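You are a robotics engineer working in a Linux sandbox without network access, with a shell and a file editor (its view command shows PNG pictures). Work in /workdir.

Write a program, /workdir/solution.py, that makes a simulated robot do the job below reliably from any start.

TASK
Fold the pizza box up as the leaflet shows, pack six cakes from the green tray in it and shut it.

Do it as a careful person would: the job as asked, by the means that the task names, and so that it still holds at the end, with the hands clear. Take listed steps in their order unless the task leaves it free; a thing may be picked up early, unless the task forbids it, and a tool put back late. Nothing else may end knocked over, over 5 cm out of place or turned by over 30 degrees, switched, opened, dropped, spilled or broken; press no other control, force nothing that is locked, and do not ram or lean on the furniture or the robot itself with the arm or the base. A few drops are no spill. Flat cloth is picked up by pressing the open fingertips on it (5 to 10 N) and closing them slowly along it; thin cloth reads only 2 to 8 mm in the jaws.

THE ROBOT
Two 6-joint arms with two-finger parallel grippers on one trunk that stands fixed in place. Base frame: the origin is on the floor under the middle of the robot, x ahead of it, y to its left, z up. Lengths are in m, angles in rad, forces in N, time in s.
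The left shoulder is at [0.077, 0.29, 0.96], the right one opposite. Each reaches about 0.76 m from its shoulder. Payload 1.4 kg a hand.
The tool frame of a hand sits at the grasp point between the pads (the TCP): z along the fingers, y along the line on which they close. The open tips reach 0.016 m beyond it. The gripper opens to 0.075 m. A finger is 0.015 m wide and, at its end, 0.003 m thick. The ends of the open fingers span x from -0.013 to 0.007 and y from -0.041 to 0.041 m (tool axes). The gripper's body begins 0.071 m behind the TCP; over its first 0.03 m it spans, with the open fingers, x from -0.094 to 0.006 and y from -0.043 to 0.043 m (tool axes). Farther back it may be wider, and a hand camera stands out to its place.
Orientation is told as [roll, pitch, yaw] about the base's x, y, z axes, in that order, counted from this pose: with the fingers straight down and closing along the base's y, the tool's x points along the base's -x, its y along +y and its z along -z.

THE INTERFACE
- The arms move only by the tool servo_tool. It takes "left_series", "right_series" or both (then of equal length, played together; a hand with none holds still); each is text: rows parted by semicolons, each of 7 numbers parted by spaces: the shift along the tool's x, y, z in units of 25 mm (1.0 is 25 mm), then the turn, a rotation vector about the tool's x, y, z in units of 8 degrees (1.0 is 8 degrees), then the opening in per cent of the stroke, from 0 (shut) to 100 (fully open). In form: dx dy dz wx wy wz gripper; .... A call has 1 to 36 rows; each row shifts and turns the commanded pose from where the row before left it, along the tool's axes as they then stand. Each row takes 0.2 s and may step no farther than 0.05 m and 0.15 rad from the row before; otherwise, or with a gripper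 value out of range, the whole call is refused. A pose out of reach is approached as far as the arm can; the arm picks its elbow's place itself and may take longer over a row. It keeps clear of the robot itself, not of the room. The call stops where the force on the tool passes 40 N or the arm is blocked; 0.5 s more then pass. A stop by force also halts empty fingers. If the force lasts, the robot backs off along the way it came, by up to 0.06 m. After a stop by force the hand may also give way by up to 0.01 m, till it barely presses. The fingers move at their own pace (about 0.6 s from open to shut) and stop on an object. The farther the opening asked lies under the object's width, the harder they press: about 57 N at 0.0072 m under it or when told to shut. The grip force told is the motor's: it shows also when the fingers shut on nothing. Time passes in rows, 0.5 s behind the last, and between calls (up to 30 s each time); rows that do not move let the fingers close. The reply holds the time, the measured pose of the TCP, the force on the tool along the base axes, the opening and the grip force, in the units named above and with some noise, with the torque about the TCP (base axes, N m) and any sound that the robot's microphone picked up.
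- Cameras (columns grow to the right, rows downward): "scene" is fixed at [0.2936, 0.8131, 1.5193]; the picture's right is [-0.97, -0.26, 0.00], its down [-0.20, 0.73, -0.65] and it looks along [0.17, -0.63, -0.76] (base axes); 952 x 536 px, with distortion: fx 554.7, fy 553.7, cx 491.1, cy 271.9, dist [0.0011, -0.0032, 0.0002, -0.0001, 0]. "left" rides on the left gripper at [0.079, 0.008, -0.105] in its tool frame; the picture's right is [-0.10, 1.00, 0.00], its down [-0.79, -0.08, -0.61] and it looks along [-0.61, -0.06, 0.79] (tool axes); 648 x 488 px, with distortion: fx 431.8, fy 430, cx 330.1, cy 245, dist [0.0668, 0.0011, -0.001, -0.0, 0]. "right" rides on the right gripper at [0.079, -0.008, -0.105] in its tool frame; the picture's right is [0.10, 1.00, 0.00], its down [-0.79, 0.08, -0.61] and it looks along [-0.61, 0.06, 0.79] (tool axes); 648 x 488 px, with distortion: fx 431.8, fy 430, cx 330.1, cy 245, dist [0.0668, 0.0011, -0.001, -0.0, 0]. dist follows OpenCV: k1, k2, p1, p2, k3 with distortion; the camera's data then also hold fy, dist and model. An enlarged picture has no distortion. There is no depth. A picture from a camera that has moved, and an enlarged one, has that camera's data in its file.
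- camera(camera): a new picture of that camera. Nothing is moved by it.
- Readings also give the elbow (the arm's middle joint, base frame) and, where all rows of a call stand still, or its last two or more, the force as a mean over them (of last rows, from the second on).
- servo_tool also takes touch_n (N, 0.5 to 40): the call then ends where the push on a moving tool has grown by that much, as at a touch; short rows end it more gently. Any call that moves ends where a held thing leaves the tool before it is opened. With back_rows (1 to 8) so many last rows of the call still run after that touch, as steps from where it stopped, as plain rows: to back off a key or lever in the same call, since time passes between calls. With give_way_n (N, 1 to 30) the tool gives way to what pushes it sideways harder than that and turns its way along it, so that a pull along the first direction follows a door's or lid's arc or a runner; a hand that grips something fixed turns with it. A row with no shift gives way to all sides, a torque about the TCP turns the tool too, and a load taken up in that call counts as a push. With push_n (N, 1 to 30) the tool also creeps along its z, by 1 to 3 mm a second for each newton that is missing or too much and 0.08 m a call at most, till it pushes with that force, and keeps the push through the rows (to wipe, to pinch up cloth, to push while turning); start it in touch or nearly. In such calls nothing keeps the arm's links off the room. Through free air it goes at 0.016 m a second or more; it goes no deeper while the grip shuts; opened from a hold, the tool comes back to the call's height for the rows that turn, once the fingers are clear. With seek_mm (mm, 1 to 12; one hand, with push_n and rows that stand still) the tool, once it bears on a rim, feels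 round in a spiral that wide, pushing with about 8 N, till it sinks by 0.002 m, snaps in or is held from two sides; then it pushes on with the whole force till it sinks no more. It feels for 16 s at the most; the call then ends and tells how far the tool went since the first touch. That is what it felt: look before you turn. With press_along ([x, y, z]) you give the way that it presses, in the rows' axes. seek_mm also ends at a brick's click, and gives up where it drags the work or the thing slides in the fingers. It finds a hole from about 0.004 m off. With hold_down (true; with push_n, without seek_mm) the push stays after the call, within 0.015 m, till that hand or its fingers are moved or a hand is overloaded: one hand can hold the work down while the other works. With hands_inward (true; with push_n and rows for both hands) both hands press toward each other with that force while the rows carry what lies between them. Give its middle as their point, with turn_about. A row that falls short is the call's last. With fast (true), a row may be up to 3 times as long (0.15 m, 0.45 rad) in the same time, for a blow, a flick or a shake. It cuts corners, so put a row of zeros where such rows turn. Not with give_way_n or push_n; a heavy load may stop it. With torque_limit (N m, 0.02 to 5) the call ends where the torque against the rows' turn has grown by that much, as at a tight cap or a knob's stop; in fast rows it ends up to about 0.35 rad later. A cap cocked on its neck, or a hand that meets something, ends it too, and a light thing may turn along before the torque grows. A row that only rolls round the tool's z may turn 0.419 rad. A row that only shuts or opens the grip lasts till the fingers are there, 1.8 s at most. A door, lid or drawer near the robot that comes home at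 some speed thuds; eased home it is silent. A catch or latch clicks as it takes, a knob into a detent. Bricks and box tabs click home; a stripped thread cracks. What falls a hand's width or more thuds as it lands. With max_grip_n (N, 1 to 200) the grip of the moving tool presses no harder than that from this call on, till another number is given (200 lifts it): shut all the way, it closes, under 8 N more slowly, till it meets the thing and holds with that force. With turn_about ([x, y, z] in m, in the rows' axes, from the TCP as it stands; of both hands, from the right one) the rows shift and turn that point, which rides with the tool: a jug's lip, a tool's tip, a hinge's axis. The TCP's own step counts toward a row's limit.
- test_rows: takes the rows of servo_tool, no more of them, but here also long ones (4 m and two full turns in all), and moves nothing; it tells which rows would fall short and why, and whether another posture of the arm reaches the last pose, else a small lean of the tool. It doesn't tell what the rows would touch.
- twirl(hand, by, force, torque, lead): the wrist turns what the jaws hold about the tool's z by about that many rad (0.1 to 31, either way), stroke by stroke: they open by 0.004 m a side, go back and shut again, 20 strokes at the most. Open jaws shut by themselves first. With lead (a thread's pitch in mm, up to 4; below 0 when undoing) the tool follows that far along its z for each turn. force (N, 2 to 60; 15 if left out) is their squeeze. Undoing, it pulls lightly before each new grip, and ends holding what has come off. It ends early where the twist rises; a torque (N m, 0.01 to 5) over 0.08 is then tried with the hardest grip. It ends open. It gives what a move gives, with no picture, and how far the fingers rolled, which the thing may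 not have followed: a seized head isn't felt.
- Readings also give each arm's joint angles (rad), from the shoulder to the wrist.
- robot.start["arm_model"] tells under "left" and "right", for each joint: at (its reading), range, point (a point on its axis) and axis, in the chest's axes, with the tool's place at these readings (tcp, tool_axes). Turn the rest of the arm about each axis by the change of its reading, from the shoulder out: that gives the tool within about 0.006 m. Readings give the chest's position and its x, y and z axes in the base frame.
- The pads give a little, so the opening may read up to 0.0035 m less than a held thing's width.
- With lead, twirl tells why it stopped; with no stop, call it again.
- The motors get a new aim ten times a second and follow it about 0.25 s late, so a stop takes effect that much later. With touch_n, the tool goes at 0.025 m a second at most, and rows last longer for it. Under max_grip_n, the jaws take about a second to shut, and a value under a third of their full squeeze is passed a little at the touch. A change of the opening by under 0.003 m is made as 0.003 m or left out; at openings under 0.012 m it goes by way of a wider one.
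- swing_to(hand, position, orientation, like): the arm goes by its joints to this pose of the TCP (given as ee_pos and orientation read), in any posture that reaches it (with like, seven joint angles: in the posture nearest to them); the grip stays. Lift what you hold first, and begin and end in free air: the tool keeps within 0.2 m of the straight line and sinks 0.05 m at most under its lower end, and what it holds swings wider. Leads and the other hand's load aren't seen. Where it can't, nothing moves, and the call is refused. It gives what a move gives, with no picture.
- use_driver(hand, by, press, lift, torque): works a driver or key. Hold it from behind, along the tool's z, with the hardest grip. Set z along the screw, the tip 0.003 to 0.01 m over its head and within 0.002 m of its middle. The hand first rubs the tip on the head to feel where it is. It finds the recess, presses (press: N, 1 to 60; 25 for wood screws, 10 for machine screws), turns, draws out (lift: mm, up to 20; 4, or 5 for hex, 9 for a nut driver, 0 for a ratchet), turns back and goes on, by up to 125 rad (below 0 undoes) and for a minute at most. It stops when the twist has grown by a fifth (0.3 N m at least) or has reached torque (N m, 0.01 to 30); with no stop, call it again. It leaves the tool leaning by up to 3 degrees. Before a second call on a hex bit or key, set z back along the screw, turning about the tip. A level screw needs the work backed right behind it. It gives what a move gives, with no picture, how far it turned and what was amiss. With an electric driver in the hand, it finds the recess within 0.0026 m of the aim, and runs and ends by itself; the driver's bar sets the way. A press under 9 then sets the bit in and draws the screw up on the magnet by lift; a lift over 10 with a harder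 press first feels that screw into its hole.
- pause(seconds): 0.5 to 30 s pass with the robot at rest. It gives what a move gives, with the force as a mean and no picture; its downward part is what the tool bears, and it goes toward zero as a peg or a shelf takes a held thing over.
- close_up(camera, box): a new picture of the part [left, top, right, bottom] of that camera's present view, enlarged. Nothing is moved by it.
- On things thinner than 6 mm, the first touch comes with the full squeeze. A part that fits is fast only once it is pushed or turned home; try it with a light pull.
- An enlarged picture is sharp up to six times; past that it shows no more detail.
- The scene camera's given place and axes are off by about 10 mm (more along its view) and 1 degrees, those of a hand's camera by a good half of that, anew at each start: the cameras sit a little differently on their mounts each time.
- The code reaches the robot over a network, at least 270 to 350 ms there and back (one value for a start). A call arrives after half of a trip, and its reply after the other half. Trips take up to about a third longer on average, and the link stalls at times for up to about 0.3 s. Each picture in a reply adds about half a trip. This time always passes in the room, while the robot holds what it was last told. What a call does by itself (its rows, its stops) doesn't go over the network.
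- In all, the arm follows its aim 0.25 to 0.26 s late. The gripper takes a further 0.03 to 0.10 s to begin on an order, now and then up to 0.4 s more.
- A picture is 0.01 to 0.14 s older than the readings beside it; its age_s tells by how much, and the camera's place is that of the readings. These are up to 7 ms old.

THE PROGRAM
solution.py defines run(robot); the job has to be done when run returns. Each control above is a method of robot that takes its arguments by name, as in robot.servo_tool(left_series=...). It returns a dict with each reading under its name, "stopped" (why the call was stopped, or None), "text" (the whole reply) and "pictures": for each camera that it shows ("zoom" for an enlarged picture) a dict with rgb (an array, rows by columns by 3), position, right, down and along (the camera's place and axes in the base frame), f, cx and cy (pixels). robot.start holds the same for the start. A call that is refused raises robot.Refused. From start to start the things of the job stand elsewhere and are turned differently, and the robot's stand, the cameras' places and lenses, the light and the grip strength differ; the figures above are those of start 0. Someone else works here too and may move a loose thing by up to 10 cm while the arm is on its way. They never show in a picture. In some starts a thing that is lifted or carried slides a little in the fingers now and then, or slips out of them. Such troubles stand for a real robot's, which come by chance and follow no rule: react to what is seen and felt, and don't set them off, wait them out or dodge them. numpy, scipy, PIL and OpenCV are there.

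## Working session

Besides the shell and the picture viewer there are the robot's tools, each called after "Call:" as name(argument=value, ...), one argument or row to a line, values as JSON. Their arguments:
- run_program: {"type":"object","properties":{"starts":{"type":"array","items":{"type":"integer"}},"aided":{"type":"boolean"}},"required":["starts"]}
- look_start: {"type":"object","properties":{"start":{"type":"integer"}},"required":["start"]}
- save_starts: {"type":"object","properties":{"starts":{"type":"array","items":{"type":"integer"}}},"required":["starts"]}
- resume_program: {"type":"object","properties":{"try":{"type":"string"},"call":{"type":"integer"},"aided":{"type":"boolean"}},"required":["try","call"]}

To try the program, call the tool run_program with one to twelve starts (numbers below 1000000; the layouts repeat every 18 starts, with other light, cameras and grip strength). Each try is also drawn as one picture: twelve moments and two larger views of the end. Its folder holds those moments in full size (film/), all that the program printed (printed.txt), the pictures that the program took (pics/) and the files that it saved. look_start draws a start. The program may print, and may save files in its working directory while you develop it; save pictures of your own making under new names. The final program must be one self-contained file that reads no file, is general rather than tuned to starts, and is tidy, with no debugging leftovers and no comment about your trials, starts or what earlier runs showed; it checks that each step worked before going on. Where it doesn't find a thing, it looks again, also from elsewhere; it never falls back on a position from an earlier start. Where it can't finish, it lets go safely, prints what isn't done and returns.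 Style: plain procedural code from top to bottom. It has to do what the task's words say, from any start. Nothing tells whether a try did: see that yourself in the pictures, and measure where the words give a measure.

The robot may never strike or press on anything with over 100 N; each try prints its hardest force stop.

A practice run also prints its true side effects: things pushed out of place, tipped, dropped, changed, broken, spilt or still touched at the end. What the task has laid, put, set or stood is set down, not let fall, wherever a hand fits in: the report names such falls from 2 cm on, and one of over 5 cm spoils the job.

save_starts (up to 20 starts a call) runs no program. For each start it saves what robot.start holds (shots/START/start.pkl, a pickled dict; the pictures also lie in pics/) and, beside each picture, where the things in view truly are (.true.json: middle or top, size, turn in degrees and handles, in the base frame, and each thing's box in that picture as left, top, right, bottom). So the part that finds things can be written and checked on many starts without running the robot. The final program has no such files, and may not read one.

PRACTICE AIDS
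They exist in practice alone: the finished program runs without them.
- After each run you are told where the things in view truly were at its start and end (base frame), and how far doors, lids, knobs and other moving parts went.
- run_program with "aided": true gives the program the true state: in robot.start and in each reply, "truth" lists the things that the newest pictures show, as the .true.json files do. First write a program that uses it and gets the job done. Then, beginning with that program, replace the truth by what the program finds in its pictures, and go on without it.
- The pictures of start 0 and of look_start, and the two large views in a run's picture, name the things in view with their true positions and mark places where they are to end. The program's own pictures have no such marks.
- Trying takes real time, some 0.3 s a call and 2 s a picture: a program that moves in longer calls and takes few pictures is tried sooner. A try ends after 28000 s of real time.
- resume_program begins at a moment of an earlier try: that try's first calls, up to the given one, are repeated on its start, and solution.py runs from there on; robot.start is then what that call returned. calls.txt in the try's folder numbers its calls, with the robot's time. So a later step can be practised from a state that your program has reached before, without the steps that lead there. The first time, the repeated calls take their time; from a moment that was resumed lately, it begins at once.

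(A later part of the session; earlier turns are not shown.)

```bash
cd /workdir && sed -n 1,420p dev/two.py
```

```text
SPRINGBACK = [0, 13, 17, 29, 40, 54, 71, 102, 119, 146], [0, 0, 3, 10, 16, 24, 34, 51, 63, 88]
CREASE_MOMENT = 1.3
ROLL = 35


def springs_back(name, peak):
    believe(name, max(angle_of(name), np.interp(peak, *SPRINGBACK)))


def lifted(hand, height=0.075):
    aim = pose(*S['aim', hand][:3])
    return raised(hand, aim, max(height, aim[0][2] - TABLE + 0.04))


def lift(hand, height=0.075):
    make_room(hand, lifted(hand, height))
    go(hand, pose(*S['aim', hand][:3]), lifted(hand, height))


def let_go():
    play({hand: through(hand, [pose(*S['aim', hand][:3])]) for hand in HANDS})
    play({hand: through(hand, [lifted(hand)]) for hand in HANDS})


def hovering(hand, aim, distance=0.08):
    return eased(hand, pose(aim[0] - aim[1][:, 2] * distance, *aim[1:3]))


def hardest(hand, aim, direction, most=18.0):
    """The hardest push this way that the soft arm gives at this pose without taking itself for blocked."""
    (a, A, *_), (b, B, *_) = (strained(hand, pose(*aim[:3], unit(direction) * force)) for force in (0, 10))
    return unit(direction) * min(most, 1.0 / np.linalg.norm(b - a), 3.6 / Rotation.from_matrix(A.T @ B).magnitude())


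def reach_merit(hand, *poses):
    return np.interp(margin(hand, *poses), [-1, 0.04, 0.2], [-2, 0, 0.05])


def room_merit(room, least, ample):
    """Room counts a little up to an ample measure, and heavily where it falls under the least."""
    return np.interp(room, [least - 0.1, least, ample], [-2, 0, 2.5 * (ample - least)])


def stances(hand, spots, against, angles={}):
    """Poses in which the shut fingers can press on the card at these spots, each with its merit."""
    frames, found = panel_frames(angles), []
    for spot in spots:
        point = on_box(*spot, 0.003)
        out = outward(hand, point)
        for back, sideways, roll in itertools.product((-15, 0, 15, 28, 40), (-30, -15, 0, 15, 30), range(-100, 101, 40)):
            aim = pose(point, rot(cross(out, UP), back) @ rot(out, sideways) @ rot(UP, roll) @ facing(-out))
            if point[0] > S['edge'] + 0.012 and (reach := margin(hand, aim)) > 0.05:
                balls = spheres(hand, aim)
                if (room := off_card(balls[2:], frames)) > 0.004 and (height := (balls[14:, 2] - balls[14:, 3]).min() - TABLE) > 0.025:
                    aim = pose(*aim[:3], against + hardest(hand, aim, -UP))
                    room = min(room, 0.015) + min(height, 0.05)
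                    found.append((min(reach, 0.25) * 0.15 - np.hypot(back, sideways) * 0.0002 + 2 * room - 0.006 * (aim[3][2] + 7)
                                  + room_merit(leeway(hand, aim), 0.01, 0.025), aim))
    return [stance for stance in found if stance[0] > 0]


def team_up(works, spots, against=np.zeros(3), angles={}):
    """The best pair of a work, given as (hand, merit, poses, particulars), and a hold for the other hand."""
    pairs, frames = [], panel_frames()
    for hand in {work[0] for work in works}:
        holder = other(hand)
        holds = [(merit, aim, claimed(holder, raised(holder, aim, 0.075)), taken(holder, aim)) for merit, aim in stances(holder, spots, against, angles)]
        rated = [(merit + reach_merit(hand, *poses) + 3 * min(off_card(spheres(hand, poses[1])[8:], frames), 0.012), poses, how)
                 for worker, merit, poses, how in works if worker == hand and holds]
        for merit, poses, how in sorted(rated, key=lambda work: -work[0])[:14]:
            waiting, busy = claimed(hand, poses[0]), np.vstack([taken(hand, p) for p in poses])
            merit += room_merit(min(leeway(hand, p) for p in poses), 0.008, 0.022)
            for worth, aim, over, down in holds:
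                spin = max(abs(cross(p[0] - aim[0], p[3])[2]) for p in poses)
                room = room_merit(min(apart(over, waiting), apart(down, busy)), 0.028, 0.048)
                pairs.append((merit + worth + room - 0.2 * max(spin - 0.25, 0), hand, how, aim, poses))
    return best(pairs or [(-9, None, None, None, None)])


def press(hand, aim):
    go(hand, raised(hand, aim, aim[0][2] - TABLE + 0.015))
    go(hand, pose(*aim[:3]), pose(*aim[:3], UP * aim[3][2] * 0.7), aim, step=0.006)


def supposing(place, function, *arguments):
    """What the function would give with the box at this place."""
    now, X['box'] = X['box'], np.array(place, float)
    result = function(*arguments)
    X['box'] = now
    return result


def box_room(rest=(-0.025, 0.06)):
    """The room that the box leaves to the leaflet and the trunk and to the tray, and how far its point `rest` is in from the table's edge."""
    points = placed(RIM[::4], RIM_PANEL[::4])
    return np.array([off_room(np.c_[points, np.zeros(len(points))]), cdist(points[:, :2], S['tray'][:, :2]).min() - 0.06, on_box(*rest)[0] - S['edge']])


def best_place(ideal, *rest):
    """The place nearest to an ideal one (x, y, degrees) that has room for the box; its cost, and that of the present place."""
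    def cost(place):
        return abs(place - ideal) @ [1, 0.5, 0.15] + 3 * np.maximum(0.028 - supposing(place, box_room, *rest), 0).sum()

    ideal = np.multiply(ideal, [1, 1, np.pi / 180])
    place = np.array([ideal[0], max(ideal[1], S['tray'][:, 1].max() + 0.3), ideal[2]])
    for step in [0.03] * 6 + [0.01] * 4 + [0.004] * 3:
        place = min((place + np.multiply(way, [step, step, 3 * step]) for way in itertools.product((0, -1, 1), repeat=3)), key=cost)
    return place, cost(place), cost(X['box'])


def better_place(plan, merit):
    """A place nearby where the arms have more room for a plan that has this merit here, or None."""
    def cost(place):
        return 0.2 * abs(place - X['box']) @ [1, 1, 0.2] + np.interp(supposing(place, box_room).min(), [-0.1, 0.004, 0.02], [5, 0.06, 0])

    places = X['box'] + np.array(list(itertools.product(range(-4, 5), range(-2, 3), range(-3, 4)))) * [0.01, 0.03, 0.09]
    worth, found = merit + 0.05, None
    for place in sorted(places, key=cost)[:100] if merit < 0.25 else []:
        if (value := supposing(place, plan)[0] - cost(place)) > worth:
            worth, found = value, place
        if found is not None and worth > 0.33 - cost(place):
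            break
    return found


def get_ready(plan, movable=True):
    """Moves the box if the plan is cramped where it stands, brings both hands over their places and looks.
    Returns the working hand, the particulars of its work and the hold."""
    merit, hand, how, stance, poses = plan()
    for _ in range(2 * movable):
        if (place := better_place(plan, merit)) is None:
            break
        note('SHIFT %.2f' % merit, np.round(X['box'] * [1000, 1000, 57.3]), np.round(place * [1000, 1000, 57.3]))  #D
        shift(place)
        merit, hand, how, stance, poses = plan()
    if hand is None:
        raise Trouble('no arm reaches there')
    plan_info(hand, how, stance, poses, merit)  #D
    travel(hand, poses[0])
    travel(other(hand), raised(other(hand), stance, max(0.075, stance[0][2] - TABLE + 0.03)))
    look(*HANDS)
    return hand, how, stance


def shift(place):
    (carry if angle_of('inner wall') > 60 else drag)(place)
    inspect()


def drag(place):
    """Both hands press on the card and slide it to this place (x, y, turn). They turn it best from far apart.
    Where the soft arms lag, they are sent farther."""
    origin, change = box_frame()[0], place - X['box']

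    def path(hand, aim):
        points = [origin + k * change * [1, 1, 0] + turned(UP * change[2] * k) @ (aim[0] - origin) for k in np.linspace(0, 1, 16)]
        pull = (points[-1] - points[0]) / max(np.linalg.norm(points[-1] - points[0]), 0.012)
        return [eased(hand, pose(point + 0.006 * pull, aim[1], 0, (0.5 * pull - UP) * 6), limit=24) for point in points]

    def spots(v):
        return [(u, v) for u in (-0.04, 0.02, 0.06) if supposing(place, on_box, u, v)[0] > S['edge'] + 0.02][:2]

    works = [('left', merit + 0.3 * v, [raised('left', aim, 0.075), *(pose(*p[:3], -UP * 6) for p in path('left', aim)[::15])], aim)
             for v in (0.16, 0.25) for merit, aim in stances('left', spots(v), np.zeros(3))]
    _, *aims = get_ready(lambda: best((merit - 0.6 * v, *rest) for v in (-0.04, -0.11) for merit, *rest in [team_up(works, spots(v))]), False)
    for hand, aim in zip(HANDS, aims):
        press(hand, pose(*aim[:3], -UP * 6))
    play({hand: (way := path(hand, aim)) + way[-1:] * 2 for hand, aim in zip(HANDS, aims)})
    for _ in range(4):
        lags = {hand: (S['aim', hand][0] - measured(hand)[0]) * [1, 1, 0] for hand in HANDS}
        show('dragged to %s' % np.round(place * [1000, 1000, 57.3]), HANDS)  #D
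        if max(map(np.linalg.norm, lags.values())) < 0.006:
            break
        for hand, lag in lags.items():
            S['trim', hand] = S['trim', hand] + lag * min(0.9, 0.018 / (np.linalg.norm(lag) + 1e-6))
        play({hand: [S['aim', hand]] * 3 for hand in HANDS})
    X['box'] = place
    S.update({('trim', hand): np.zeros(3) for hand in HANDS})
    play({hand: [pose(*S['aim', hand][:3], -UP * 4)] * 2 for hand in HANDS})
    let_go()


def section(name, place, sign, sideways, way=1):
    """An upright plane across a crease of the base: a point under the crease, the way outward, the axes of a tool that closes in it."""
    outline = PANELS[name][1]
    along = unit(outline[1] - outline[0])
    out = box_frame()[1] @ cross(UP, along) * way
    R = rot(out, sideways) @ facing(sign * cross(out, UP))
    return on_box(*((outline[0] + outline[1]) / 2 + np.abs(along) * place)[:2], max(-0.006 * R[2, 0], 0.01 * R[2, 0])), out, R


def finger(plane, s, z, push=0.0, down=0.0, gap=0.07, lean=4.0, which=1):
    """The pose that has the outer fingertip (or the inner one) at s beyond the crease and z over the table, and pushes inward and down."""
    point, out, R = plane
    T = rot(cross(UP, out), lean)
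    return pose(point + out * s + UP * z - which * T @ out * gap / 2, T @ R, gap, -out * push - UP * down)


def fingertip(hand, plane, which=1):
    """Where that fingertip has got to in the plane."""
    point, out, _ = plane
    tip, R = measured(hand)
    tip = tip - FLEX * S['aim', hand][3][:3] + which * R[:, 1] * np.sign(R[:, 1] @ out) * S['reply'][hand + '_grip_width'] / 2
    return np.array([out, UP]) @ (tip - point)


def catch_path(plane, width, force, resistance, top, n=23):
    """Carries an edge up by friction till the crease has given way."""
    path = []
    for a in np.radians(top) * np.linspace(0, 1, n) ** 1.35:
        along, across = force * np.cos(a), resistance * min(1, 0.12 + a / 0.24)
        path.append(finger(plane, width * np.cos(a), width * np.sin(a), along * np.cos(a) + across * np.sin(a), along * np.sin(a) - across * np.cos(a)))
    return path


def feel_table(hand, plane, s):
    """Sets the outer finger on the table and returns the plane with the height that it felt."""
    go(hand, finger(plane, s, 0.015))
    go(hand, finger(plane, s, 0), finger(plane, s, 0, 0, 4), step=0.006, wait=1)
    info('table', hand, plane)  #D
    return plane[0] + UP * np.clip(fingertip(hand, plane)[1], -0.003, 0.008), *plane[1:]


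def feel_edge(hand, plane, s, z, force):
    """Pushes the outer finger against an edge that should be at s and returns the plane, moved to where the edge is."""
    go(hand, finger(plane, s + 0.01, z, 0, 2 * (z < 0.003)), *(finger(plane, s, z, push, 2 * (z < 0.003)) for push in (3, force)), step=0.005, wait=2)
    info('edge', hand, plane)  #D
    return plane[0] + plane[1] * np.clip(fingertip(hand, plane)[0] - s, -0.006, 0.006), *plane[1:]


def awkwardness(plane, width, place, sign, sideways, way=1):
    """A flap is best taken in its middle, with the hand upright, and not just at the table's edge."""
    return -0.001 * abs(sideways) - 0.1 * abs(place) - 3 * max(0.025 - abs((plane[0] + plane[1] * width)[0] - S['edge'] - 0.005), 0)


def catch_edge(name, width, way, force, top, spots, onward=lambda plane: [], angles={}):
    """Lifts the edge that lies this far from a crease, outward or across the base, while the other hand holds the card down beyond it."""
    resistance = CREASE_MOMENT * np.linalg.norm(np.diff(PANELS[name][1][:2], axis=0)) / width + 0.2

    def plan():
        works = []
        for hand, *how in itertools.product(HANDS, (-0.045, -0.015, 0.015), (-1, 1), range(-36, 37, 6), [way]):
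            plane = section(name, *how)
            poses = [eased(hand, finger(plane, width + 0.01, 0.08)), *catch_path(plane, width, force, resistance, top, 3), *onward(plane)[::-5]]
            works.append((hand, awkwardness(plane, width, *how), poses, how))
        return team_up(works, spots, plane[1] * force * 0.45, angles)

    hand, how, stance = get_ready(plan)
    press(other(hand), stance)
    plane = feel_edge(hand, feel_table(hand, section(name, *how), width + 0.01), width, 0, force)
    path = catch_path(plane, width, force, resistance, top)
    play({hand: path})
    info('carried', hand, plane)  #D
    return hand, plane, path


def break_side(where):
    """Breaks a side's crease: one hand holds that side flat, the other lifts the opposite edge of the blank."""
    name, width, sign = where + ' side', 0.2539, 1 if where == 'far' else -1
    hand, plane, path = catch_edge(name, width, -1, 6, 33, [(sign * 0.119, v) for v in (-0.06, -0.035, -0.01, 0.015)])
    s, z = fingertip(hand, plane)
    if np.hypot(s, z) > width - 0.013:
        springs_back(name, np.degrees(np.arctan2(z, s)))
        play({hand: path[-2:4:-2] + [finger(plane, width + 0.012, 0.012)]})
    note('broken r%.0f' % (np.hypot(s, z) * 1000))  #D
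    let_go()


def sweep_pose(plane, width, angle, resistance):
    """Holds a flap at this angle: up to upright with the finger's face behind its edge, from there with the tip on its back."""
    a = np.radians(angle)
    depth = np.interp(angle, [10, 45, 90, 130], [0.007, 0.011, 0.014, 0.009])
    if angle <= 90:
        push = resistance * np.interp(angle, [20, 90], [1.6, 1])
        return finger(plane, width * np.cos(a) + 0.001, max(0.001, width * np.sin(a) - depth), push, (push * np.sin(a) - resistance) * np.cos(a),
                      np.interp(angle, [50, 90], [0.07, 0.03]))
    radius, force = width - depth, resistance * width / (width - depth)
    return finger(plane, radius * np.cos(a) + HALF_CARD * np.sin(a), HALF_CARD + radius * np.sin(a) - HALF_CARD * np.cos(a),
                  force * np.sin(a), -force * np.cos(a), 0.03)


def last_push(hand, plane, width, peak, resistance):
    """A side that is to stay upright has to be pressed hard against its stop."""
    aim = sweep_pose(plane, width, peak, resistance)
    return pose(*aim[:3], hardest(hand, aim, -0.42 * plane[1] - UP, 15.0)) if peak > 130 else aim


def raise_flap(name, width, peak, places, spots):
    """Raises a flap of the base whose edge is off the table while the other hand holds the base down."""
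    resistance = CREASE_MOMENT * np.linalg.norm(np.diff(PANELS[name][1][:2], axis=0)) / width

    def plan():
        works = []
        for hand, *how in itertools.product(HANDS, places, (-1, 1), range(-42, 43, 6)):
            plane = section(name, *how)
            poses = [eased(hand, finger(plane, width + 0.01, 0.08)), finger(plane, 0.02, width + 0.035, gap=0.04),
                     *(sweep_pose(plane, width, a, resistance) for a in (10, 50, 90)), last_push(hand, plane, width, peak, resistance)]
            works.append((hand, awkwardness(plane, width, *how), poses, how))
        return team_up(works, spots, plane[1] * resistance * 0.7)

    hand, how, stance = get_ready(plan)
    press(other(hand), stance)
    now = angle_of(name)
    s, z = width * np.cos(np.radians(now)), width * np.sin(np.radians(now))
    plane = feel_table(hand, section(name, *how), s + 0.01 + 0.008 * (now > 25))
    if now < 25:
        plane = feel_edge(hand, plane, s, max(z - 0.008, 0), 1.6 * resistance)
    path = [sweep_pose(plane, width, a, resistance * min(1, 0.1 + (now < 25) + (a - now) / 25)) for a in np.linspace(now, min(peak - 6, 140), 26)]
    go(hand, *path[:13], step=0.02)
    info('half', hand, plane)  #D
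    if now < 25 and peak > 130 and fingertip(hand, plane)[0] > 0.036:
        raise Trouble('the finger jammed on the edge')
    go(hand, *path[13:], last_push(hand, plane, width, peak, resistance), step=0.02, wait=3)
    if peak > 130 and fingertip(hand, plane)[1] > 0.01:
        S['reply'] = S['robot'].pause(seconds=30)
    s, z = fingertip(hand, plane)
    reached = np.degrees(np.arctan2(z - HALF_CARD, s) - HALF_CARD / width)
    info('reached %.0f F%.0f' % (reached, np.linalg.norm(S['aim', hand][3])), hand, plane)  #D
    springs_back(name, reached)
    now = angle_of(name)
    go(hand, *(sweep_pose(plane, width, a, resistance * k) for a, k in zip(np.linspace(min(reached, peak), min(now, 90), 6), np.linspace(1, 0, 6))),
       finger(plane, width * np.cos(np.radians(now)) + 0.014, width * np.sin(np.radians(now)) - 0.008, gap=0.04))
    info('off', hand, plane)  #D
    let_go()


def fold_side(where):
    sign = 1 if where == 'near' else -1
    raise_flap(where + ' side', 0.0509, 151, (-0.045, -0.015, 0.015), [(sign * u, v) for u in (0.055,) for v in (-0.06, -0.035, -0.01, 0.015)])


def grasping(hand, name, point, R, gap, angles):
    """The pose of a hand that holds a panel by its faces; point and axes are told for the flat blank."""
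    turns, shifts = panel_frames(angles)
    k = NAMES.index(name)
    return eased(hand, pose(turns[k] @ point + shifts[k], turns[k] @ R, gap), limit=10)


def along_knots(knots, n):
    return [[np.interp(k, np.arange(len(knots)), column) for column in zip(*knots)] for k in np.linspace(0, len(knots) - 1, n)]


def wall_grip(how, gap=0.0, force=0.0):
    """The right hand's pose on a wall of the formed box."""
    point, out, R = section(*how)
    return pose(point - out * 0.0035 * (how[0] == 'front wall') + UP * 0.024, R, gap, -UP * force, cross(out, UP) * force * 0.015)


def wall_grips():
    """The ways to grip the box where it now stands, with the merit of each and the room that it takes up.
    A squeeze works the front wall's tabs loose, so the sides are better."""
    found = {}
    for how in itertools.product(('near side', 'far side', 'front wall'), (-0.045, 0.0, 0.03), (-1, 1), range(-40, 41, 10)):
        aim = wall_grip(how, 0, 8)
        if (reach := margin('right', aim, hovering('right', aim, 0.05))) > 0.04:
            room = min(leeway('right', aim), leeway('right', hovering('right', wall_grip(how, 0.05))), off_card(spheres('right', aim)[6:]) + 0.008)
            cost = 0.0002 * abs(how[3]) + 0.15 * (how[0] == 'front wall') + 4 * max(S['edge'] + 0.012 - aim[0][0], 0)
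            found[how] = np.interp(reach, [0.04, 0.15], [0, 0.02]) + room_merit(room, 0.012, 0.022) - cost, taken('right', aim)
    return found


def take_box(how):
    """The right hand grips a wall."""
    travel('right', hovering('right', wall_grip(how, 0.05), 0.08))
    look('right')
    settle('right', hovering('right', wall_grip(how, 0.05), 0.04))
    go('right', wall_grip(how, 0.05), step=0.012, wait=1)
    go('right', wall_grip(how), wait=4)
    show('taken %s' % (how,), ['right'])  #D
    if MOCK: return  #D
    if not 0.001 < S['reply']['right_grip_width'] < 0.016:
        raise Trouble('the wall is not in the fingers')


def move_box(how, place):
    steps = along_knots([X['box'], place], 2 + int(np.linalg.norm((place - X['box']) * [40, 40, 9])))
    go('right', *(supposing(step, wall_grip, how, 0, 1) for step in steps))
    X['box'] = place
    go('right', wall_grip(how, 0, 8), wait=1)
    show('moved to %s' % np.round(place * [1000, 1000, 57.3]), ['right'])  #D


def leave_box(how):
    go('right', wall_grip(how), wall_grip(how, 0.035), wait=2)
    go('right', hovering('right', S['aim', 'right'], 0.07))


def carry(place):
    """Moves the formed box to this place."""
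    here, there = wall_grips(), supposing(place, wall_grips)
    how = best((here[how][0] + there[how][0] - 0.1 * abs(how[1]), how) for how in here if how in there)[1]
    take_box(how)
    move_box(how, place)
    leave_box(how)


def tab_path(name, point, R, ahead, peak, lean, n):
    """The left hand comes to a panel, takes it by its faces and turns it in to `peak`, while it leans the panel that bears it to that angle.
    A front ear is borne up a little, to pass over the front wall's edge and the slots."""
    (bearer, outline), now = PANELS[name], angle_of(name)
    point = np.array([*point, HALF_CARD]) + R[:, 0] * 0.004
    first = grasping('left', name, point, rot(outline[1] - outline[0], ahead) @ R, 0.055 if bearer == 'lid' else 0.035, {})
    bends = ({name: np.interp(k, [0, 1], [now + max(ahead, 0), peak]), bearer: np.interp(k, [0, 0.5], [angle_of(bearer), lean])} for k in np.linspace(0, 1, n))
    return [hovering('left', first, 0.06), first, *(pose(*grasping('left', name, point, R, 0, angles)[:3], UP * 2.5 * ('front' in name)) for angles in bends)]


def tab_works(name, point, directions, peak, leans):
    """The ways to bend a panel with the fingers in one of these directions, the first of which are the better."""
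    works = []
    for (rank, into), sign, ahead, lean in itertools.product(enumerate(directions), (-1, 1), (0, -12, 12) if angle_of(name) > -27 else (0, 15, 30), leans):
        R = np.array([cross(sign * UP, into), sign * UP, into]).T
        if 'wing' not in name or R[0, 0] * point[0] < 0:
            how = name, point, R, ahead, peak, lean
            works.append(('left', -0.0005 * abs(ahead) - 0.008 * rank - 0.0004 * abs(lean - angle_of(PANELS[name][0])), tab_path(*how, 5), how))
    return works


def bend_tab(how):
```

```bash
cd /workdir && sed -n 420,810p dev/two.py
```

```text
def bend_tab(how):
    """Bends the panel and holds it a while, so that its crease takes the set."""
    name, point, R, _, peak, lean = how
    hand, poses = 'left', tab_path(*how, 21)
    settle(hand, hovering(hand, poses[1], 0.03))
    go(hand, poses[1], step=0.01, wait=1)
    go(hand, pose(*poses[2][:3]), wait=4)
    show('grip', [hand])  #D
    go(hand, poses[2], *poses[2:], turn=0.14, wait=1)
    S['robot'].pause(seconds=12)
    peep('peak', hand)  #D
    believe(name, 0.59 * (peak - 5))
    poses = [grasping(hand, name, np.array([*point, HALF_CARD]) + R[:, 0] * 0.004, R, 0, {name: angle, PANELS[name][0]: lean}) for angle in np.linspace(peak, angle_of(name) + 8, 10)]
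    go(hand, *poses, turn=0.14)
    go(hand, pose(*poses[-1][:2], 0.04), wait=2)
    go(hand, hovering(hand, S['aim', hand], 0.05 if name.endswith('ear') else 0.09))
    lift(hand)


def fold_ear(where, end):
    """The left hand bends an ear in while the right one presses on the flat front wall or, later, on the base."""
    u = 1 if where == 'far' else -1
    if end == 'front':
        v, tilts, peak, spots = -0.116, (0, 12, -12, 24), 140, [(-u * 0.07, -0.17), (-u * 0.03, -0.17)]
    else:
        v, tilts, peak, spots = 0.118, (-12, 0, 12), 156, [(x, y) for x in (-0.06, -0.02, 0.02, 0.06) for y in (-0.045, -0.025)]
    directions = [rot(UP, u * tilt) @ [-u, 0, 0] for tilt in tilts]
    _, how, stance = get_ready(lambda: team_up(tab_works(f'{where} {end} ear', (u * 0.127, v), directions, peak, [88 if end == 'front' else 90]), spots))
    press('right', stance)
    bend_tab(how)
    let_go()


def fold_held(name, point, directions, peak, lids, yaws):
    """The right hand turns the box to where the left one can best bend this panel, and holds it there."""
    def options(cost):
        grips, found = wall_grips(), []
        works = [(merit + reach_merit('left', *poses), poses, how) for _, merit, poses, how in tab_works(name, point, directions, peak, lids)]
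        for merit, poses, how in sorted(works, key=lambda work: -work[0])[:6]:
            busy = np.vstack([taken('left', p) for p in poses])
            merit += room_merit(min(leeway('left', p) for p in poses), 0.012, 0.028) + 3 * min(off_card(spheres('left', poses[1])[8:]), 0.012) - cost
            found += [(merit + worth + here.get(grip, -0.03) + room_merit(apart(busy, holding), 0.035, 0.055), X['box'], grip, how)
                      for grip, (worth, holding) in grips.items()]
        return found

    here = {grip: worth for grip, (worth, _) in wall_grips().items() if worth > -0.03}
    places = [best_place([x, 0.115, yaw])[:2] for yaw in yaws for x in (0.38, 0.41, 0.44, 0.47)]
    merit, place, grip, how = best(option for place, cost in places for option in supposing(place, options, 0.2 * cost + 0.02 * abs(place[2] - X['box'][2])))
    if grip not in here:
        shift(place)
    take_box(grip)
    move_box(grip, place)
    plan_info('left', [*how[3:], np.degrees(np.arcsin(how[2][int(name.endswith('ear')), 2]))], S['aim', 'right'], tab_path(*how, 9), merit)  #D
    inspect(hands=['left'])
    travel('left', tab_path(*how, 2)[0])
    look('left')
    bend_tab(how)
    leave_box(grip)


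def fold_wing(where):
    u = 1 if where == 'far' else -1
    fold_held(where + ' wing', (u * 0.128, 0.25), [rot(UP, -u * tilt) @ [0, -1, 0] for tilt in (20, 14, 8, 2)], 157, angle_of('lid') + np.array([0, -15, 15]), (0, 15, 30, 45, 60))


def fold_lid_flap():
    fold_held('lid flap', (0.03, 0.305), [rot(UP, tilt) @ [0, -1, 0] for tilt in (0, 20, -20)], 118, np.array([65, 55, 45]) - angle_of('back wall'), (-25, -12, 0))


def tipping(hand, where, place, sign, tilt):
    """A hand takes a side by its faces and lifts the base about the front wall's crease."""
    u = 1 if where == 'far' else -1
    R = rot(UP, tilt) @ np.array([(0, -sign * u, 0), (0, 0, sign), (-u, 0, 0)]).T
    tip, R = grasping(hand, where + ' side', np.array([u * 0.132, place, HALF_CARD]), R, 0, {})[:2]
    point, out, _ = section('front wall', 0, 1, 0)
    turns = [(rot(cross(UP, out), a), min(1, a / 14)) for a in np.linspace(0, 40, 13)]
    return [pose(tip, R, 0.035)] + [eased(hand, pose(point + T @ (tip - point), T @ R, 0, T @ UP * 2.8 * k), limit=10) for T, k in turns]


def break_front():
    """Breaks the front wall's crease: one hand holds that wall flat, the other lifts the base."""
    def plan():
        works = []
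        for hand, *how in itertools.product(HANDS, ('near', 'far'), (0.025, 0.055), (-1, 1), (-30, -15, 0, 15, 30)):
            poses = tipping(hand, *how)
            works.append((hand, -0.0005 * abs(how[3]), [hovering(hand, poses[0], 0.06), *poses[::5], poses[-1]], how))
        return team_up(works, [(0, -0.099)])

    hand, how, stance = get_ready(plan)
    press(other(hand), stance)
    poses = tipping(hand, *how)
    go(hand, hovering(hand, poses[0], 0.04), poses[0], step=0.02, wait=1)
    go(hand, poses[1], wait=3)
    show('grip', [hand])  #D
    go(hand, *poses[1:], wait=2)
    show('tipped', [hand])  #D
    springs_back('front wall', 27)
    go(hand, *poses[-2:0:-1])
    go(hand, poses[0], wait=2)
    let_go()


def raise_front():
    raise_flap('front wall', 0.1065, 90, (-0.02, 0, 0.02), [(u, 0.025) for u in (-0.04, -0.015, 0.015, 0.04)])


def roll_pose(plane, wall, fold, moment, gap=0.03):
    """The inner finger holds the inner wall bent over by `fold` from the front wall, pressing as steeply as friction lets it."""
    w, f, radius = np.radians(wall), np.radians(wall + fold), 0.044
    steep = f + np.radians(np.interp(fold, [0, 25, 80, 105], [0, 17, 17, 5]))
    return finger(plane, 0.051 * np.cos(w) + radius * np.cos(f) + 0.003 * np.sin(f), HALF_CARD + 0.051 * np.sin(w) + radius * np.sin(f) - HALF_CARD * np.cos(f),
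                  moment / radius * np.sin(steep), -moment / radius * np.cos(steep), gap, np.interp(wall + fold, [110, 165], [10, -8]), -1)


def tuck_pose(plane, fold):
    """Bends the inner wall down by this angle with the inner finger while the outer one backs the front wall."""
    f = np.radians(fold)
    s = -0.004 - 0.037 * np.cos(f) - HALF_CARD * np.sin(f)
    return finger(plane, s, 0.0525 - 0.037 * np.sin(f) + HALF_CARD * np.cos(f), np.interp(fold, [0, 25, 50], [-1, -2, 0]), np.interp(fold, [0, 45, 80], [8.5, 6, 3]),
                  np.interp(fold, [25, 50], [0.016, 0.003]) - s, np.interp(fold, [0, 25], [-8, 0]), -1)


def roll_path(plane):
    """Breaks the wall top's crease against the ears, lets them spring back, and rolls the inner wall over them and down.
    A wall that has been rolled before is pushed upright with the outer finger instead."""
    now, fold = angle_of('front wall'), angle_of('wall top') + angle_of('inner wall')
    if fold > 85:
        path = [finger(plane, 0.038 * np.cos(a) + 0.002, 0.038 * np.sin(a), 7 * k * np.sin(a), -7 * k * np.cos(a), OPEN, 30)
                for k in np.linspace(0, 1, 9) for a in [np.radians(now - 20 + (110 - now) * k)]]
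        path += [finger(plane, 0.002, 0.038, *knot) for knot in along_knots([(7, 0, OPEN, 30), (6, 0, 0.05, 35), (1, 5, 0.042, 0)], 9)]
        return path + [tuck_pose(plane, fold) for fold in np.linspace(26, 62, 9)]
    w, f = np.radians([now, now + fold])
    path = [finger(plane, 0.051 * np.cos(w) + 0.0555 * max(np.cos(f), 0) + 0.022, 0.051 * np.sin(w) + 0.0555 * np.sin(f) - 0.016, 0, 0, 0.03, 10, -1)]
    for knots, n in [([(now + 5, fold, 0.02), (86, fold + 5, 0.13)], 8), ([(88, fold + 10, 0.18), (91, max(27, fold + 15), 0.28), (90, max(70, fold + 20), 0.29)], 12),
                     ([(88, 62, 0.2), (66, max(36, fold), 0.06)], 4), ([(70, max(44, fold), 0.1), (80, 72, 0.28), (80, 102, 0.36, 0.055)], 12)]:
        path += [roll_pose(plane, *knot) for knot in along_knots([(*knot, 0.03)[:4] for knot in knots], n)]
    return path + [tuck_pose(plane, fold) for fold in np.linspace(5, 62, 13)]


def roll_front():
    def plan():
        works = []
        for hand, *how in itertools.product(HANDS, (-0.03, 0, 0.03), (-1, 1), range(-48, 49, 6)):
            path = roll_path(section('front wall', *how))
            works.append((hand, -0.001 * abs(how[2]) - 0.1 * abs(how[0]), [raised(hand, path[0], 0.12)] + path[::8] + path[-1:], how))
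        return team_up(works, [(u, v) for u in (-0.05, 0, 0.05) for v in (0.02, 0.04)], box_frame()[1][:, 1] * -2)

    hand, how, stance = get_ready(plan)
    plane = section('front wall', *how)
    press(other(hand), stance)
    if angle_of('front wall') < 82:
        path = roll_path(plane)
        S['clicks'] = 0
        go(hand, raised(hand, path[0], 0.12), path[0], wait=1)
        for i in range(1, len(path), 4):
            go(hand, *path[i:i + 4])
            info('roll %.0f' % (S['reply'][hand + '_grip_width'] * 1000), hand, plane, -1)  #D
        if fingertip(hand, plane, -1)[1] > 0.04:
            raise Trouble('the inner wall did not go down')
    else:
        go(hand, *(finger(plane, -0.0035, z, 0, 0, 0.04, 0, 0) for z in (0.09, 0.02)), step=0.015)
    for name in NAMES:
        if name in ('front wall', 'wall top', 'inner wall') or name.endswith(('side', 'front ear')):
            believe(name, 90)
    seat_tabs(hand, *how)


def top_holds(hand):
    """Poses in which the shut fingers press across the top of the double wall, each with its merit."""
    u, v, _ = box_frame()[1].T
    for place, sign, lean, inward in itertools.product((-0.08, -0.055, 0.055, 0.08), (-1, 1), range(-40, 41, 10), (0, 10, 20)):
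        R = rot(v, lean) @ rot(u, -inward) @ facing(sign * v)
        aim = pose(on_box(place, -0.076, 0.055) + 0.003 * R[:, 0], R)
        if margin(hand, aim) > 0.04 and aim[0][0] > S['edge'] + 0.012:
            aim = pose(*aim[:3], hardest(hand, aim, -UP, 26.0))
            yield reach_merit(hand, aim) + room_merit(leeway(hand, aim), 0.01, 0.025) - 0.0003 * abs(lean) - 0.001 * abs(inward - 10) - 0.003 * aim[3][2], aim


def seat_tabs(hand, place, sign, sideways):
    """One hand presses on top of the double wall while the other pinches it gently, till the tabs click into their slots.
    The wall top is held down a while before and after, so that its crease takes the set."""
    def pinching(place, sideways, gap=0.025):
        return finger(section('front wall', place, sign, sideways), 0.002, 0.018, 0, 0, gap, 0)

    holder, options = other(hand), []
    holds = [(merit, aim, np.vstack([taken(holder, p) for p in (aim, raised(holder, aim, 0.1))])) for merit, aim in top_holds(holder)]
    for u, lean in itertools.product((-0.05, -0.03, 0, 0.03), range(-48, 49, 6)):
        pinch = pinching(u, lean)
        busy = np.vstack([taken(hand, p) for p in (pinch, raised(hand, pinch, 0.075))])
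        worth = reach_merit(hand, pinch) + room_merit(leeway(hand, pinch), 0.008, 0.022) - 0.3 * abs(u) - 0.3 * abs(u - place) - 0.001 * abs(lean - sideways)
        options += [(worth + merit + room_merit(apart(balls, busy), 0.028, 0.045), aim, pinch, (u, lean)) for merit, aim, balls in holds]
    merit, stance, pinch, how = best(options)
    go(hand, pinching(place, sideways), pinch, step=0.01, wait=1)
    show('open', [hand])  #D
    plan_info(hand, how, stance, [pinch], merit)  #D
    lift(holder, 0.08)
    travel(holder, raised(holder, stance, 0.08))
    settle(holder, raised(holder, stance, 0.07))
    press(holder, stance)
    show('pressed', HANDS)  #D
    S['robot'].pause(seconds=12)
    for squeeze in 16, 26, 12, 40:
        shut = pinching(*how, 0.009)
        go(hand, shut, pose(*shut[:2], 0, -UP * 8), step=0.003, wait=7, max_grip_n=squeeze)
        show('shut %d clicks %d' % (squeeze, S['clicks']), HANDS)  #D
        go(hand, pose(*shut[:2], 0.024, -UP * 2), wait=4, max_grip_n=200)
        show('slipped clicks %d' % S['clicks'])  #D
        if MOCK: S['clicks'] = 2  #D
        if S['clicks'] >= 2:
            S['robot'].pause(seconds=25)
            peep('set', holder)  #D
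            break
    let_go()


def holding_lid(plane, wall, lid, gap=0.0, depth=0.065, pull=0.0, push=0.0):
    """Holds the lid by its faces from above, pulls along it and pushes across it; the plane is that of the lid's crease in the flat blank."""
    w, a, radius = np.radians(wall), np.radians(wall + lid), 0.1963 - depth
    return finger(plane, 0.051 * (np.cos(w) - 1) + radius * np.cos(a), HALF_CARD + 0.051 * np.sin(w) + radius * np.sin(a),
                  push * np.sin(a) - pull * np.cos(a), -push * np.cos(a) - pull * np.sin(a), gap, 90 - wall - lid, 0)


def lid_pull(plane):
    """The lid's crease is the weaker one, so the back wall is raised by a pull along the lid."""
    return [holding_lid(plane, wall, 100 - 0.85 * wall, 0, 0.065, np.interp(wall, [10, 30, 70], [2, 4, 4.5]), np.interp(wall, [10, 70], [0.5, 2])) for wall in range(10, 71, 4)]


def raise_lid():
    width, resistance = 0.1963, 1.0
    hand, plane, _ = catch_edge('lid', width, 1, 7, 62, [(u, v) for u in (-0.07, -0.045, -0.02) for v in (0.005, 0.02)], lid_pull, {'back wall': 65, 'lid': 45})
    go(hand, eased(hand, finger(plane, 0.13, 0.19)), finger(plane, 0.21, 0.13), finger(plane, 0.21, 0.03))
    info('freed', hand, plane)  #D
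    go(hand, *(sweep_pose(plane, width, a, resistance) for a in np.linspace(12, 112, 24)), step=0.015, wait=1)
    picture('right'); info('swept', hand, plane)  #D
    go(hand, holding_lid(plane, 8, 90, 0.03), step=0.012)
    path = lid_pull(plane)
    go(hand, holding_lid(plane, 8, 90), wait=4)
    picture('right'); info('grasped %.1f' % (S['reply'][hand + '_grip_width'] * 1000), hand, plane, 0)  #D
    go(hand, *path, wait=1)
    S['robot'].pause(seconds=10)
    peep('lid', 'right')  #D
    believe('back wall', 30)
    believe('lid', 53)
    go(hand, holding_lid(plane, 50, 42), holding_lid(plane, 27, 54), step=0.012)
    go(hand, holding_lid(plane, 27, 54, 0.05), wait=2)
    go(hand, eased(hand, holding_lid(plane, 27, 54, 0.05, -0.025)))
    lift(other(hand))


def wall_planes():
    """Planes across the back wall's crease in which the left hand can lie nearly level behind it, each with its merit."""
    for place, sign, sideways in itertools.product((-0.03, 0, 0.03), (-1, 1), range(-30, 31, 6)):
        _, out, R = section('back wall', place, sign, sideways)
        plane = on_box(place, 0.0815), out, R
        poses = [straddle(plane, 22, 0, 0.1), straddle(plane, 45, 0), straddle(plane, 90, 8), straddle(plane, 90, 6, 0, 17)]
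        yield min(margin('left', *poses), 0.2) - 0.002 * abs(sideways) - abs(place), plane


def straddle(plane, wall, force, behind=0.0, lean=None):
    """The open hand pushes the back wall with its lower finger, while its upper one is over the lid."""
    lean = lean or np.interp(wall, [22, 50], [67, 75])
    w, steep = np.radians([wall, min(wall + 15, 98)])
    s, z = 0.043 * np.cos(w) + 0.002 * np.sin(w) + behind, HALF_CARD + 0.043 * np.sin(w) - HALF_CARD * np.cos(w) + 0.3 * max(behind - 0.035, 0)
    tip, R, *rest = finger(plane, s, z, force * np.sin(steep), -force * np.cos(steep), OPEN, lean)
    lower, T = plane[0] + plane[1] * s + UP * z, rot(R[:, 2], np.interp(lean, [32, 60], [ROLL, 0]))
    return lower + T @ (tip - lower), T @ R, *rest


def holding_cake(hand, bottom, turn, lean, gap=0.0, rise=0.0, force=0.0):
    """The pose at a cake that stands on this point; the fingers lean away from the shoulder, turned about the upright by `turn`."""
    way = rot(UP, turn) @ outward(hand, bottom)
    R = rot(cross(way, UP), lean) @ facing(-way)
    return pose(bottom + UP * (0.017 + rise) + R @ [0.003, 0, 0.008], R, gap, -UP * force)


def cake_grips(hand, bottom, others):
    """For each lean of the hand, the best turn at a cake's place, with its merit."""
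    frames, found = panel_frames(), {}
    cakes = np.array([(*cake[:2], cake[2] + 0.01, 0.023) for cake in others] + [(0, 0, 9, 0)])
    for lean, turn in itertools.product(range(0, 37, 6), range(-90, 91, 15)):
        poses = [holding_cake(hand, bottom, turn, lean, 0.056, rise) for rise in (0, 0.08)]
        reach = margin(hand, *poses)
        if reach > 0.04:
            balls = spheres(hand, poses[0])
            room = min(off_card(balls[2:], frames), 0.008) + 0.5 * min(apart(balls, cakes), 0.006) + min(*(leeway(hand, p) for p in (poses[0], hovering(hand, poses[1], 0.03))), 0.02)
            found[lean] = max(found.get(lean, (-9,)), (0.2 * min(reach, 0.15) + 8 * room - 0.0004 * lean - 0.00005 * abs(turn), turn))
    return found


def nearest_cake(point, within):
    cakes = [cake for cake in S['cakes'] if np.linalg.norm((cake - point)[:2]) < within]
    return min(cakes, key=lambda cake: np.linalg.norm(cake - point), default=None)


def free_slots():
    slots = [on_box(u, v, 0.003) for v in (0.034, -0.025) for u in (0.056, 0, -0.056)]
    return [slot for slot in slots if nearest_cake(slot, 0.013) is None]


def pack_cake():
    """Carries the cake that suits best to the next free place in the box. One that lies astray in the box comes first."""
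    def others(cake):
        return [rest for rest in S['cakes'] if rest is not cake]

    slots, options = free_slots(), []
    placed_well = [nearest_cake(on_box(u, v), 0.013) for u in (0.056, 0, -0.056) for v in (0.034, -0.025)]
    loose = [cake for cake in S['cakes'] if all(cake is not good for good in placed_well)]
    for cake in [cake for cake in loose if np.linalg.norm(cake - on_box(0, 0)) < 0.11] or loose:
        slot = next((slot for slot in slots if all(np.linalg.norm(rest - slot) > 0.047 for rest in others(cake))), slots[0])
        for hand in HANDS:
            here, there = cake_grips(hand, cake, others(cake)), cake_grips(hand, slot, others(cake))
            options += [(here[lean][0] + there[lean][0] + 0.08 * (hand == 'right') + 0.05 * cake[1], hand, cake, slot, lean, here[lean][1], there[lean][1])
                        for lean in here if lean in there]
    merit, hand, cake, slot, lean, first, second = best(options)
    note('cake', round(merit, 3), hand, np.round(cake[:2] * 1000), lean, first, second)  #D
    travel(hand, hovering(hand, holding_cake(hand, cake, first, lean, 0.066, 0.03), 0.07), wait=1)
    note_cakes(snap(hand))
    if (cake := nearest_cake(cake, 0.02)) is None:
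        raise Trouble('the cake is not where it was')
    settle(hand, holding_cake(hand, cake, first, lean, 0.066, 0.035))
    go(hand, holding_cake(hand, cake, first, lean, 0.066), step=0.012, wait=1)
    go(hand, holding_cake(hand, cake, first, lean), max_grip_n=4)
    show('cake', [hand])  #D
    if MOCK: S['reply'][hand + '_grip_width'] = 0.04; S['mock cakes'] = others(cake) + [slot]  #D
    if not 0.03 < S['reply'][hand + '_grip_width'] < 0.052:
        raise Trouble('no cake is in the fingers')
    S['cakes'] = others(cake)
    make_room(hand, holding_cake(hand, slot, second, lean, 0, 0.075))
    go(hand, holding_cake(hand, cake, first, lean, 0, 0.075), holding_cake(hand, slot, second, lean, 0, 0.075), carrying=True)
    settle(hand, holding_cake(hand, slot, second, lean, 0, 0.034), step=0.015, carrying=True)
    go(hand, holding_cake(hand, slot, second, lean), holding_cake(hand, slot, second, lean, 0, 0, 1), step=0.008, wait=1, carrying=True)
    show('set', [hand])  #D
    go(hand, holding_cake(hand, slot, second, lean, 0.054), wait=2)
    go(hand, holding_cake(hand, slot, second, lean, 0.054, 0.04), hovering(hand, holding_cake(hand, slot, second, lean, 0.054, 0.04), 0.07), step=0.02, wait=1, max_grip_n=200)
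    note_cakes(snap(hand))


def shut_lid():
    """The left hand pushes the back wall upright and the lid half down, so that its wings slip in before the back ears.
    The right one backs the box meanwhile. Then its upper finger bends the flap till the lower one meets the front wall,
    and carries it down behind that wall; last it presses the lid home."""
    back = best(wall_planes())[1]
    fronts = [section('front wall', 0, sign, sideways) for sign in (-1, 1) for sideways in range(-30, 31, 6)]
    front = max(fronts, key=lambda plane: min(margin('right', finger(plane, -0.04, 0.125, 0, 0, 0, 38), *(finger(plane, s, z, 0, 0, 0.036, 61) for s, z in ((0, 0.02), (0.025, 0.1)))), 0.2) - 0.2 * abs(plane[2][2, 0]))

    def poking(s, z, push=0.0, down=0.0):
        return finger(front, s, z, push, down, 0, 38)

    def tucking(s, z, push=0.0, down=0.0):
        return finger(front, s, z, push, down, 0.036, 61)

    def squeeze(shape, *knots):
        """Each knot has the right fingertip's place, its push inward and down, and the left hand's lean."""
        knots = along_knots(knots, 6 * len(knots) - 5) + [knots[-1]] * 2
        play({'right': [shape(*knot[:4]) for knot in knots], 'left': [straddle(back, 90, 0.5 + 0.9 * knot[2], 0, knot[4]) for knot in knots]})
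        info('sq %s' % np.round(fingertip('left', back) * 1000), 'right', front)  #D

    travel('right', poking(0.03, 0.1))
    settle('right', poking(0.012, 0.03))
    now = max(22, angle_of('back wall'))
    travel('left', straddle(back, now, 0, 0.12, 58))
    settle('left', straddle(back, now, 0, 0.1))
    go('right', poking(0.002, 0.03), step=0.006)
    for knots in ([(now, 0, 0.1, 70), (now, 0, 0.05, 72), (now, 1, 0, 74)], [(now, 1, 0, 74), (70, 4.5, 0, 75), (90, 8, 0, 70)], [(90, 8, 0, 70), (90, 8, 0, 46)]):
        knots = along_knots(knots, 12) + knots[-1:]
        play({'left': [straddle(back, *knot) for knot in knots], 'right': [poking(0.002, 0.03, max(knot[1] - 1, 0), 0.2 * knot[1]) for knot in knots]})
    S['robot'].pause(seconds=8)
    squeeze(poking, (0.002, 0.03, 7, 1.6, 46), (0.002, 0.03, 0, 0, 46))
    go('right', poking(0.045, 0.04), tucking(0.06, 0.1), step=0.015)
    go('left', straddle(back, 90, 0.5, 0, 42))
    settle('right', tucking(0.021, 0.097))
    peep('over', 'right')  #D
    knots = [(0.021, 0.097, 0, 0, 42), (0.021, 0.052, 0.5, 1, 42), (0.011, 0.044, 3.5, 2, 38), (0.002, 0.039, 7, 2, 32), (0.002, 0.019, 7, 4, 25), (0.012, 0.025, 0, 0, 25), (0.035, 0.04, 0, 0, 25)]
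    for a, b in zip(knots, knots[1:]):
        squeeze(tucking, a, b)
    go('right', poking(0.025, 0.08), poking(0.01, 0.11), poking(-0.04, 0.105), step=0.02)
    go('left', straddle(back, 90, 0, 0.01, 50), straddle(back, 90, 0, 0.09, 55))
    settle('right', poking(-0.04, 0.09))
    peep('above', 'right')  #D
    for _ in range(3):
        go('right', poking(-0.04, 0.055, 0, 1.5), step=0.006, wait=1)
        peep('home', 'right')  #D
        if (high := fingertip('right', front)[1] - 0.055) < 0.003:
            break
        S['trim', 'right'] = S['trim', 'right'] - UP * min(high, 0.008)
    S['robot'].pause(seconds=10)
    go('right', poking(-0.04, 0.06), poking(-0.02, 0.11), poking(0.08, 0.16), step=0.015)
    believe('back wall', 88)
    believe('lid', 90)
    believe('lid flap', 90)
```

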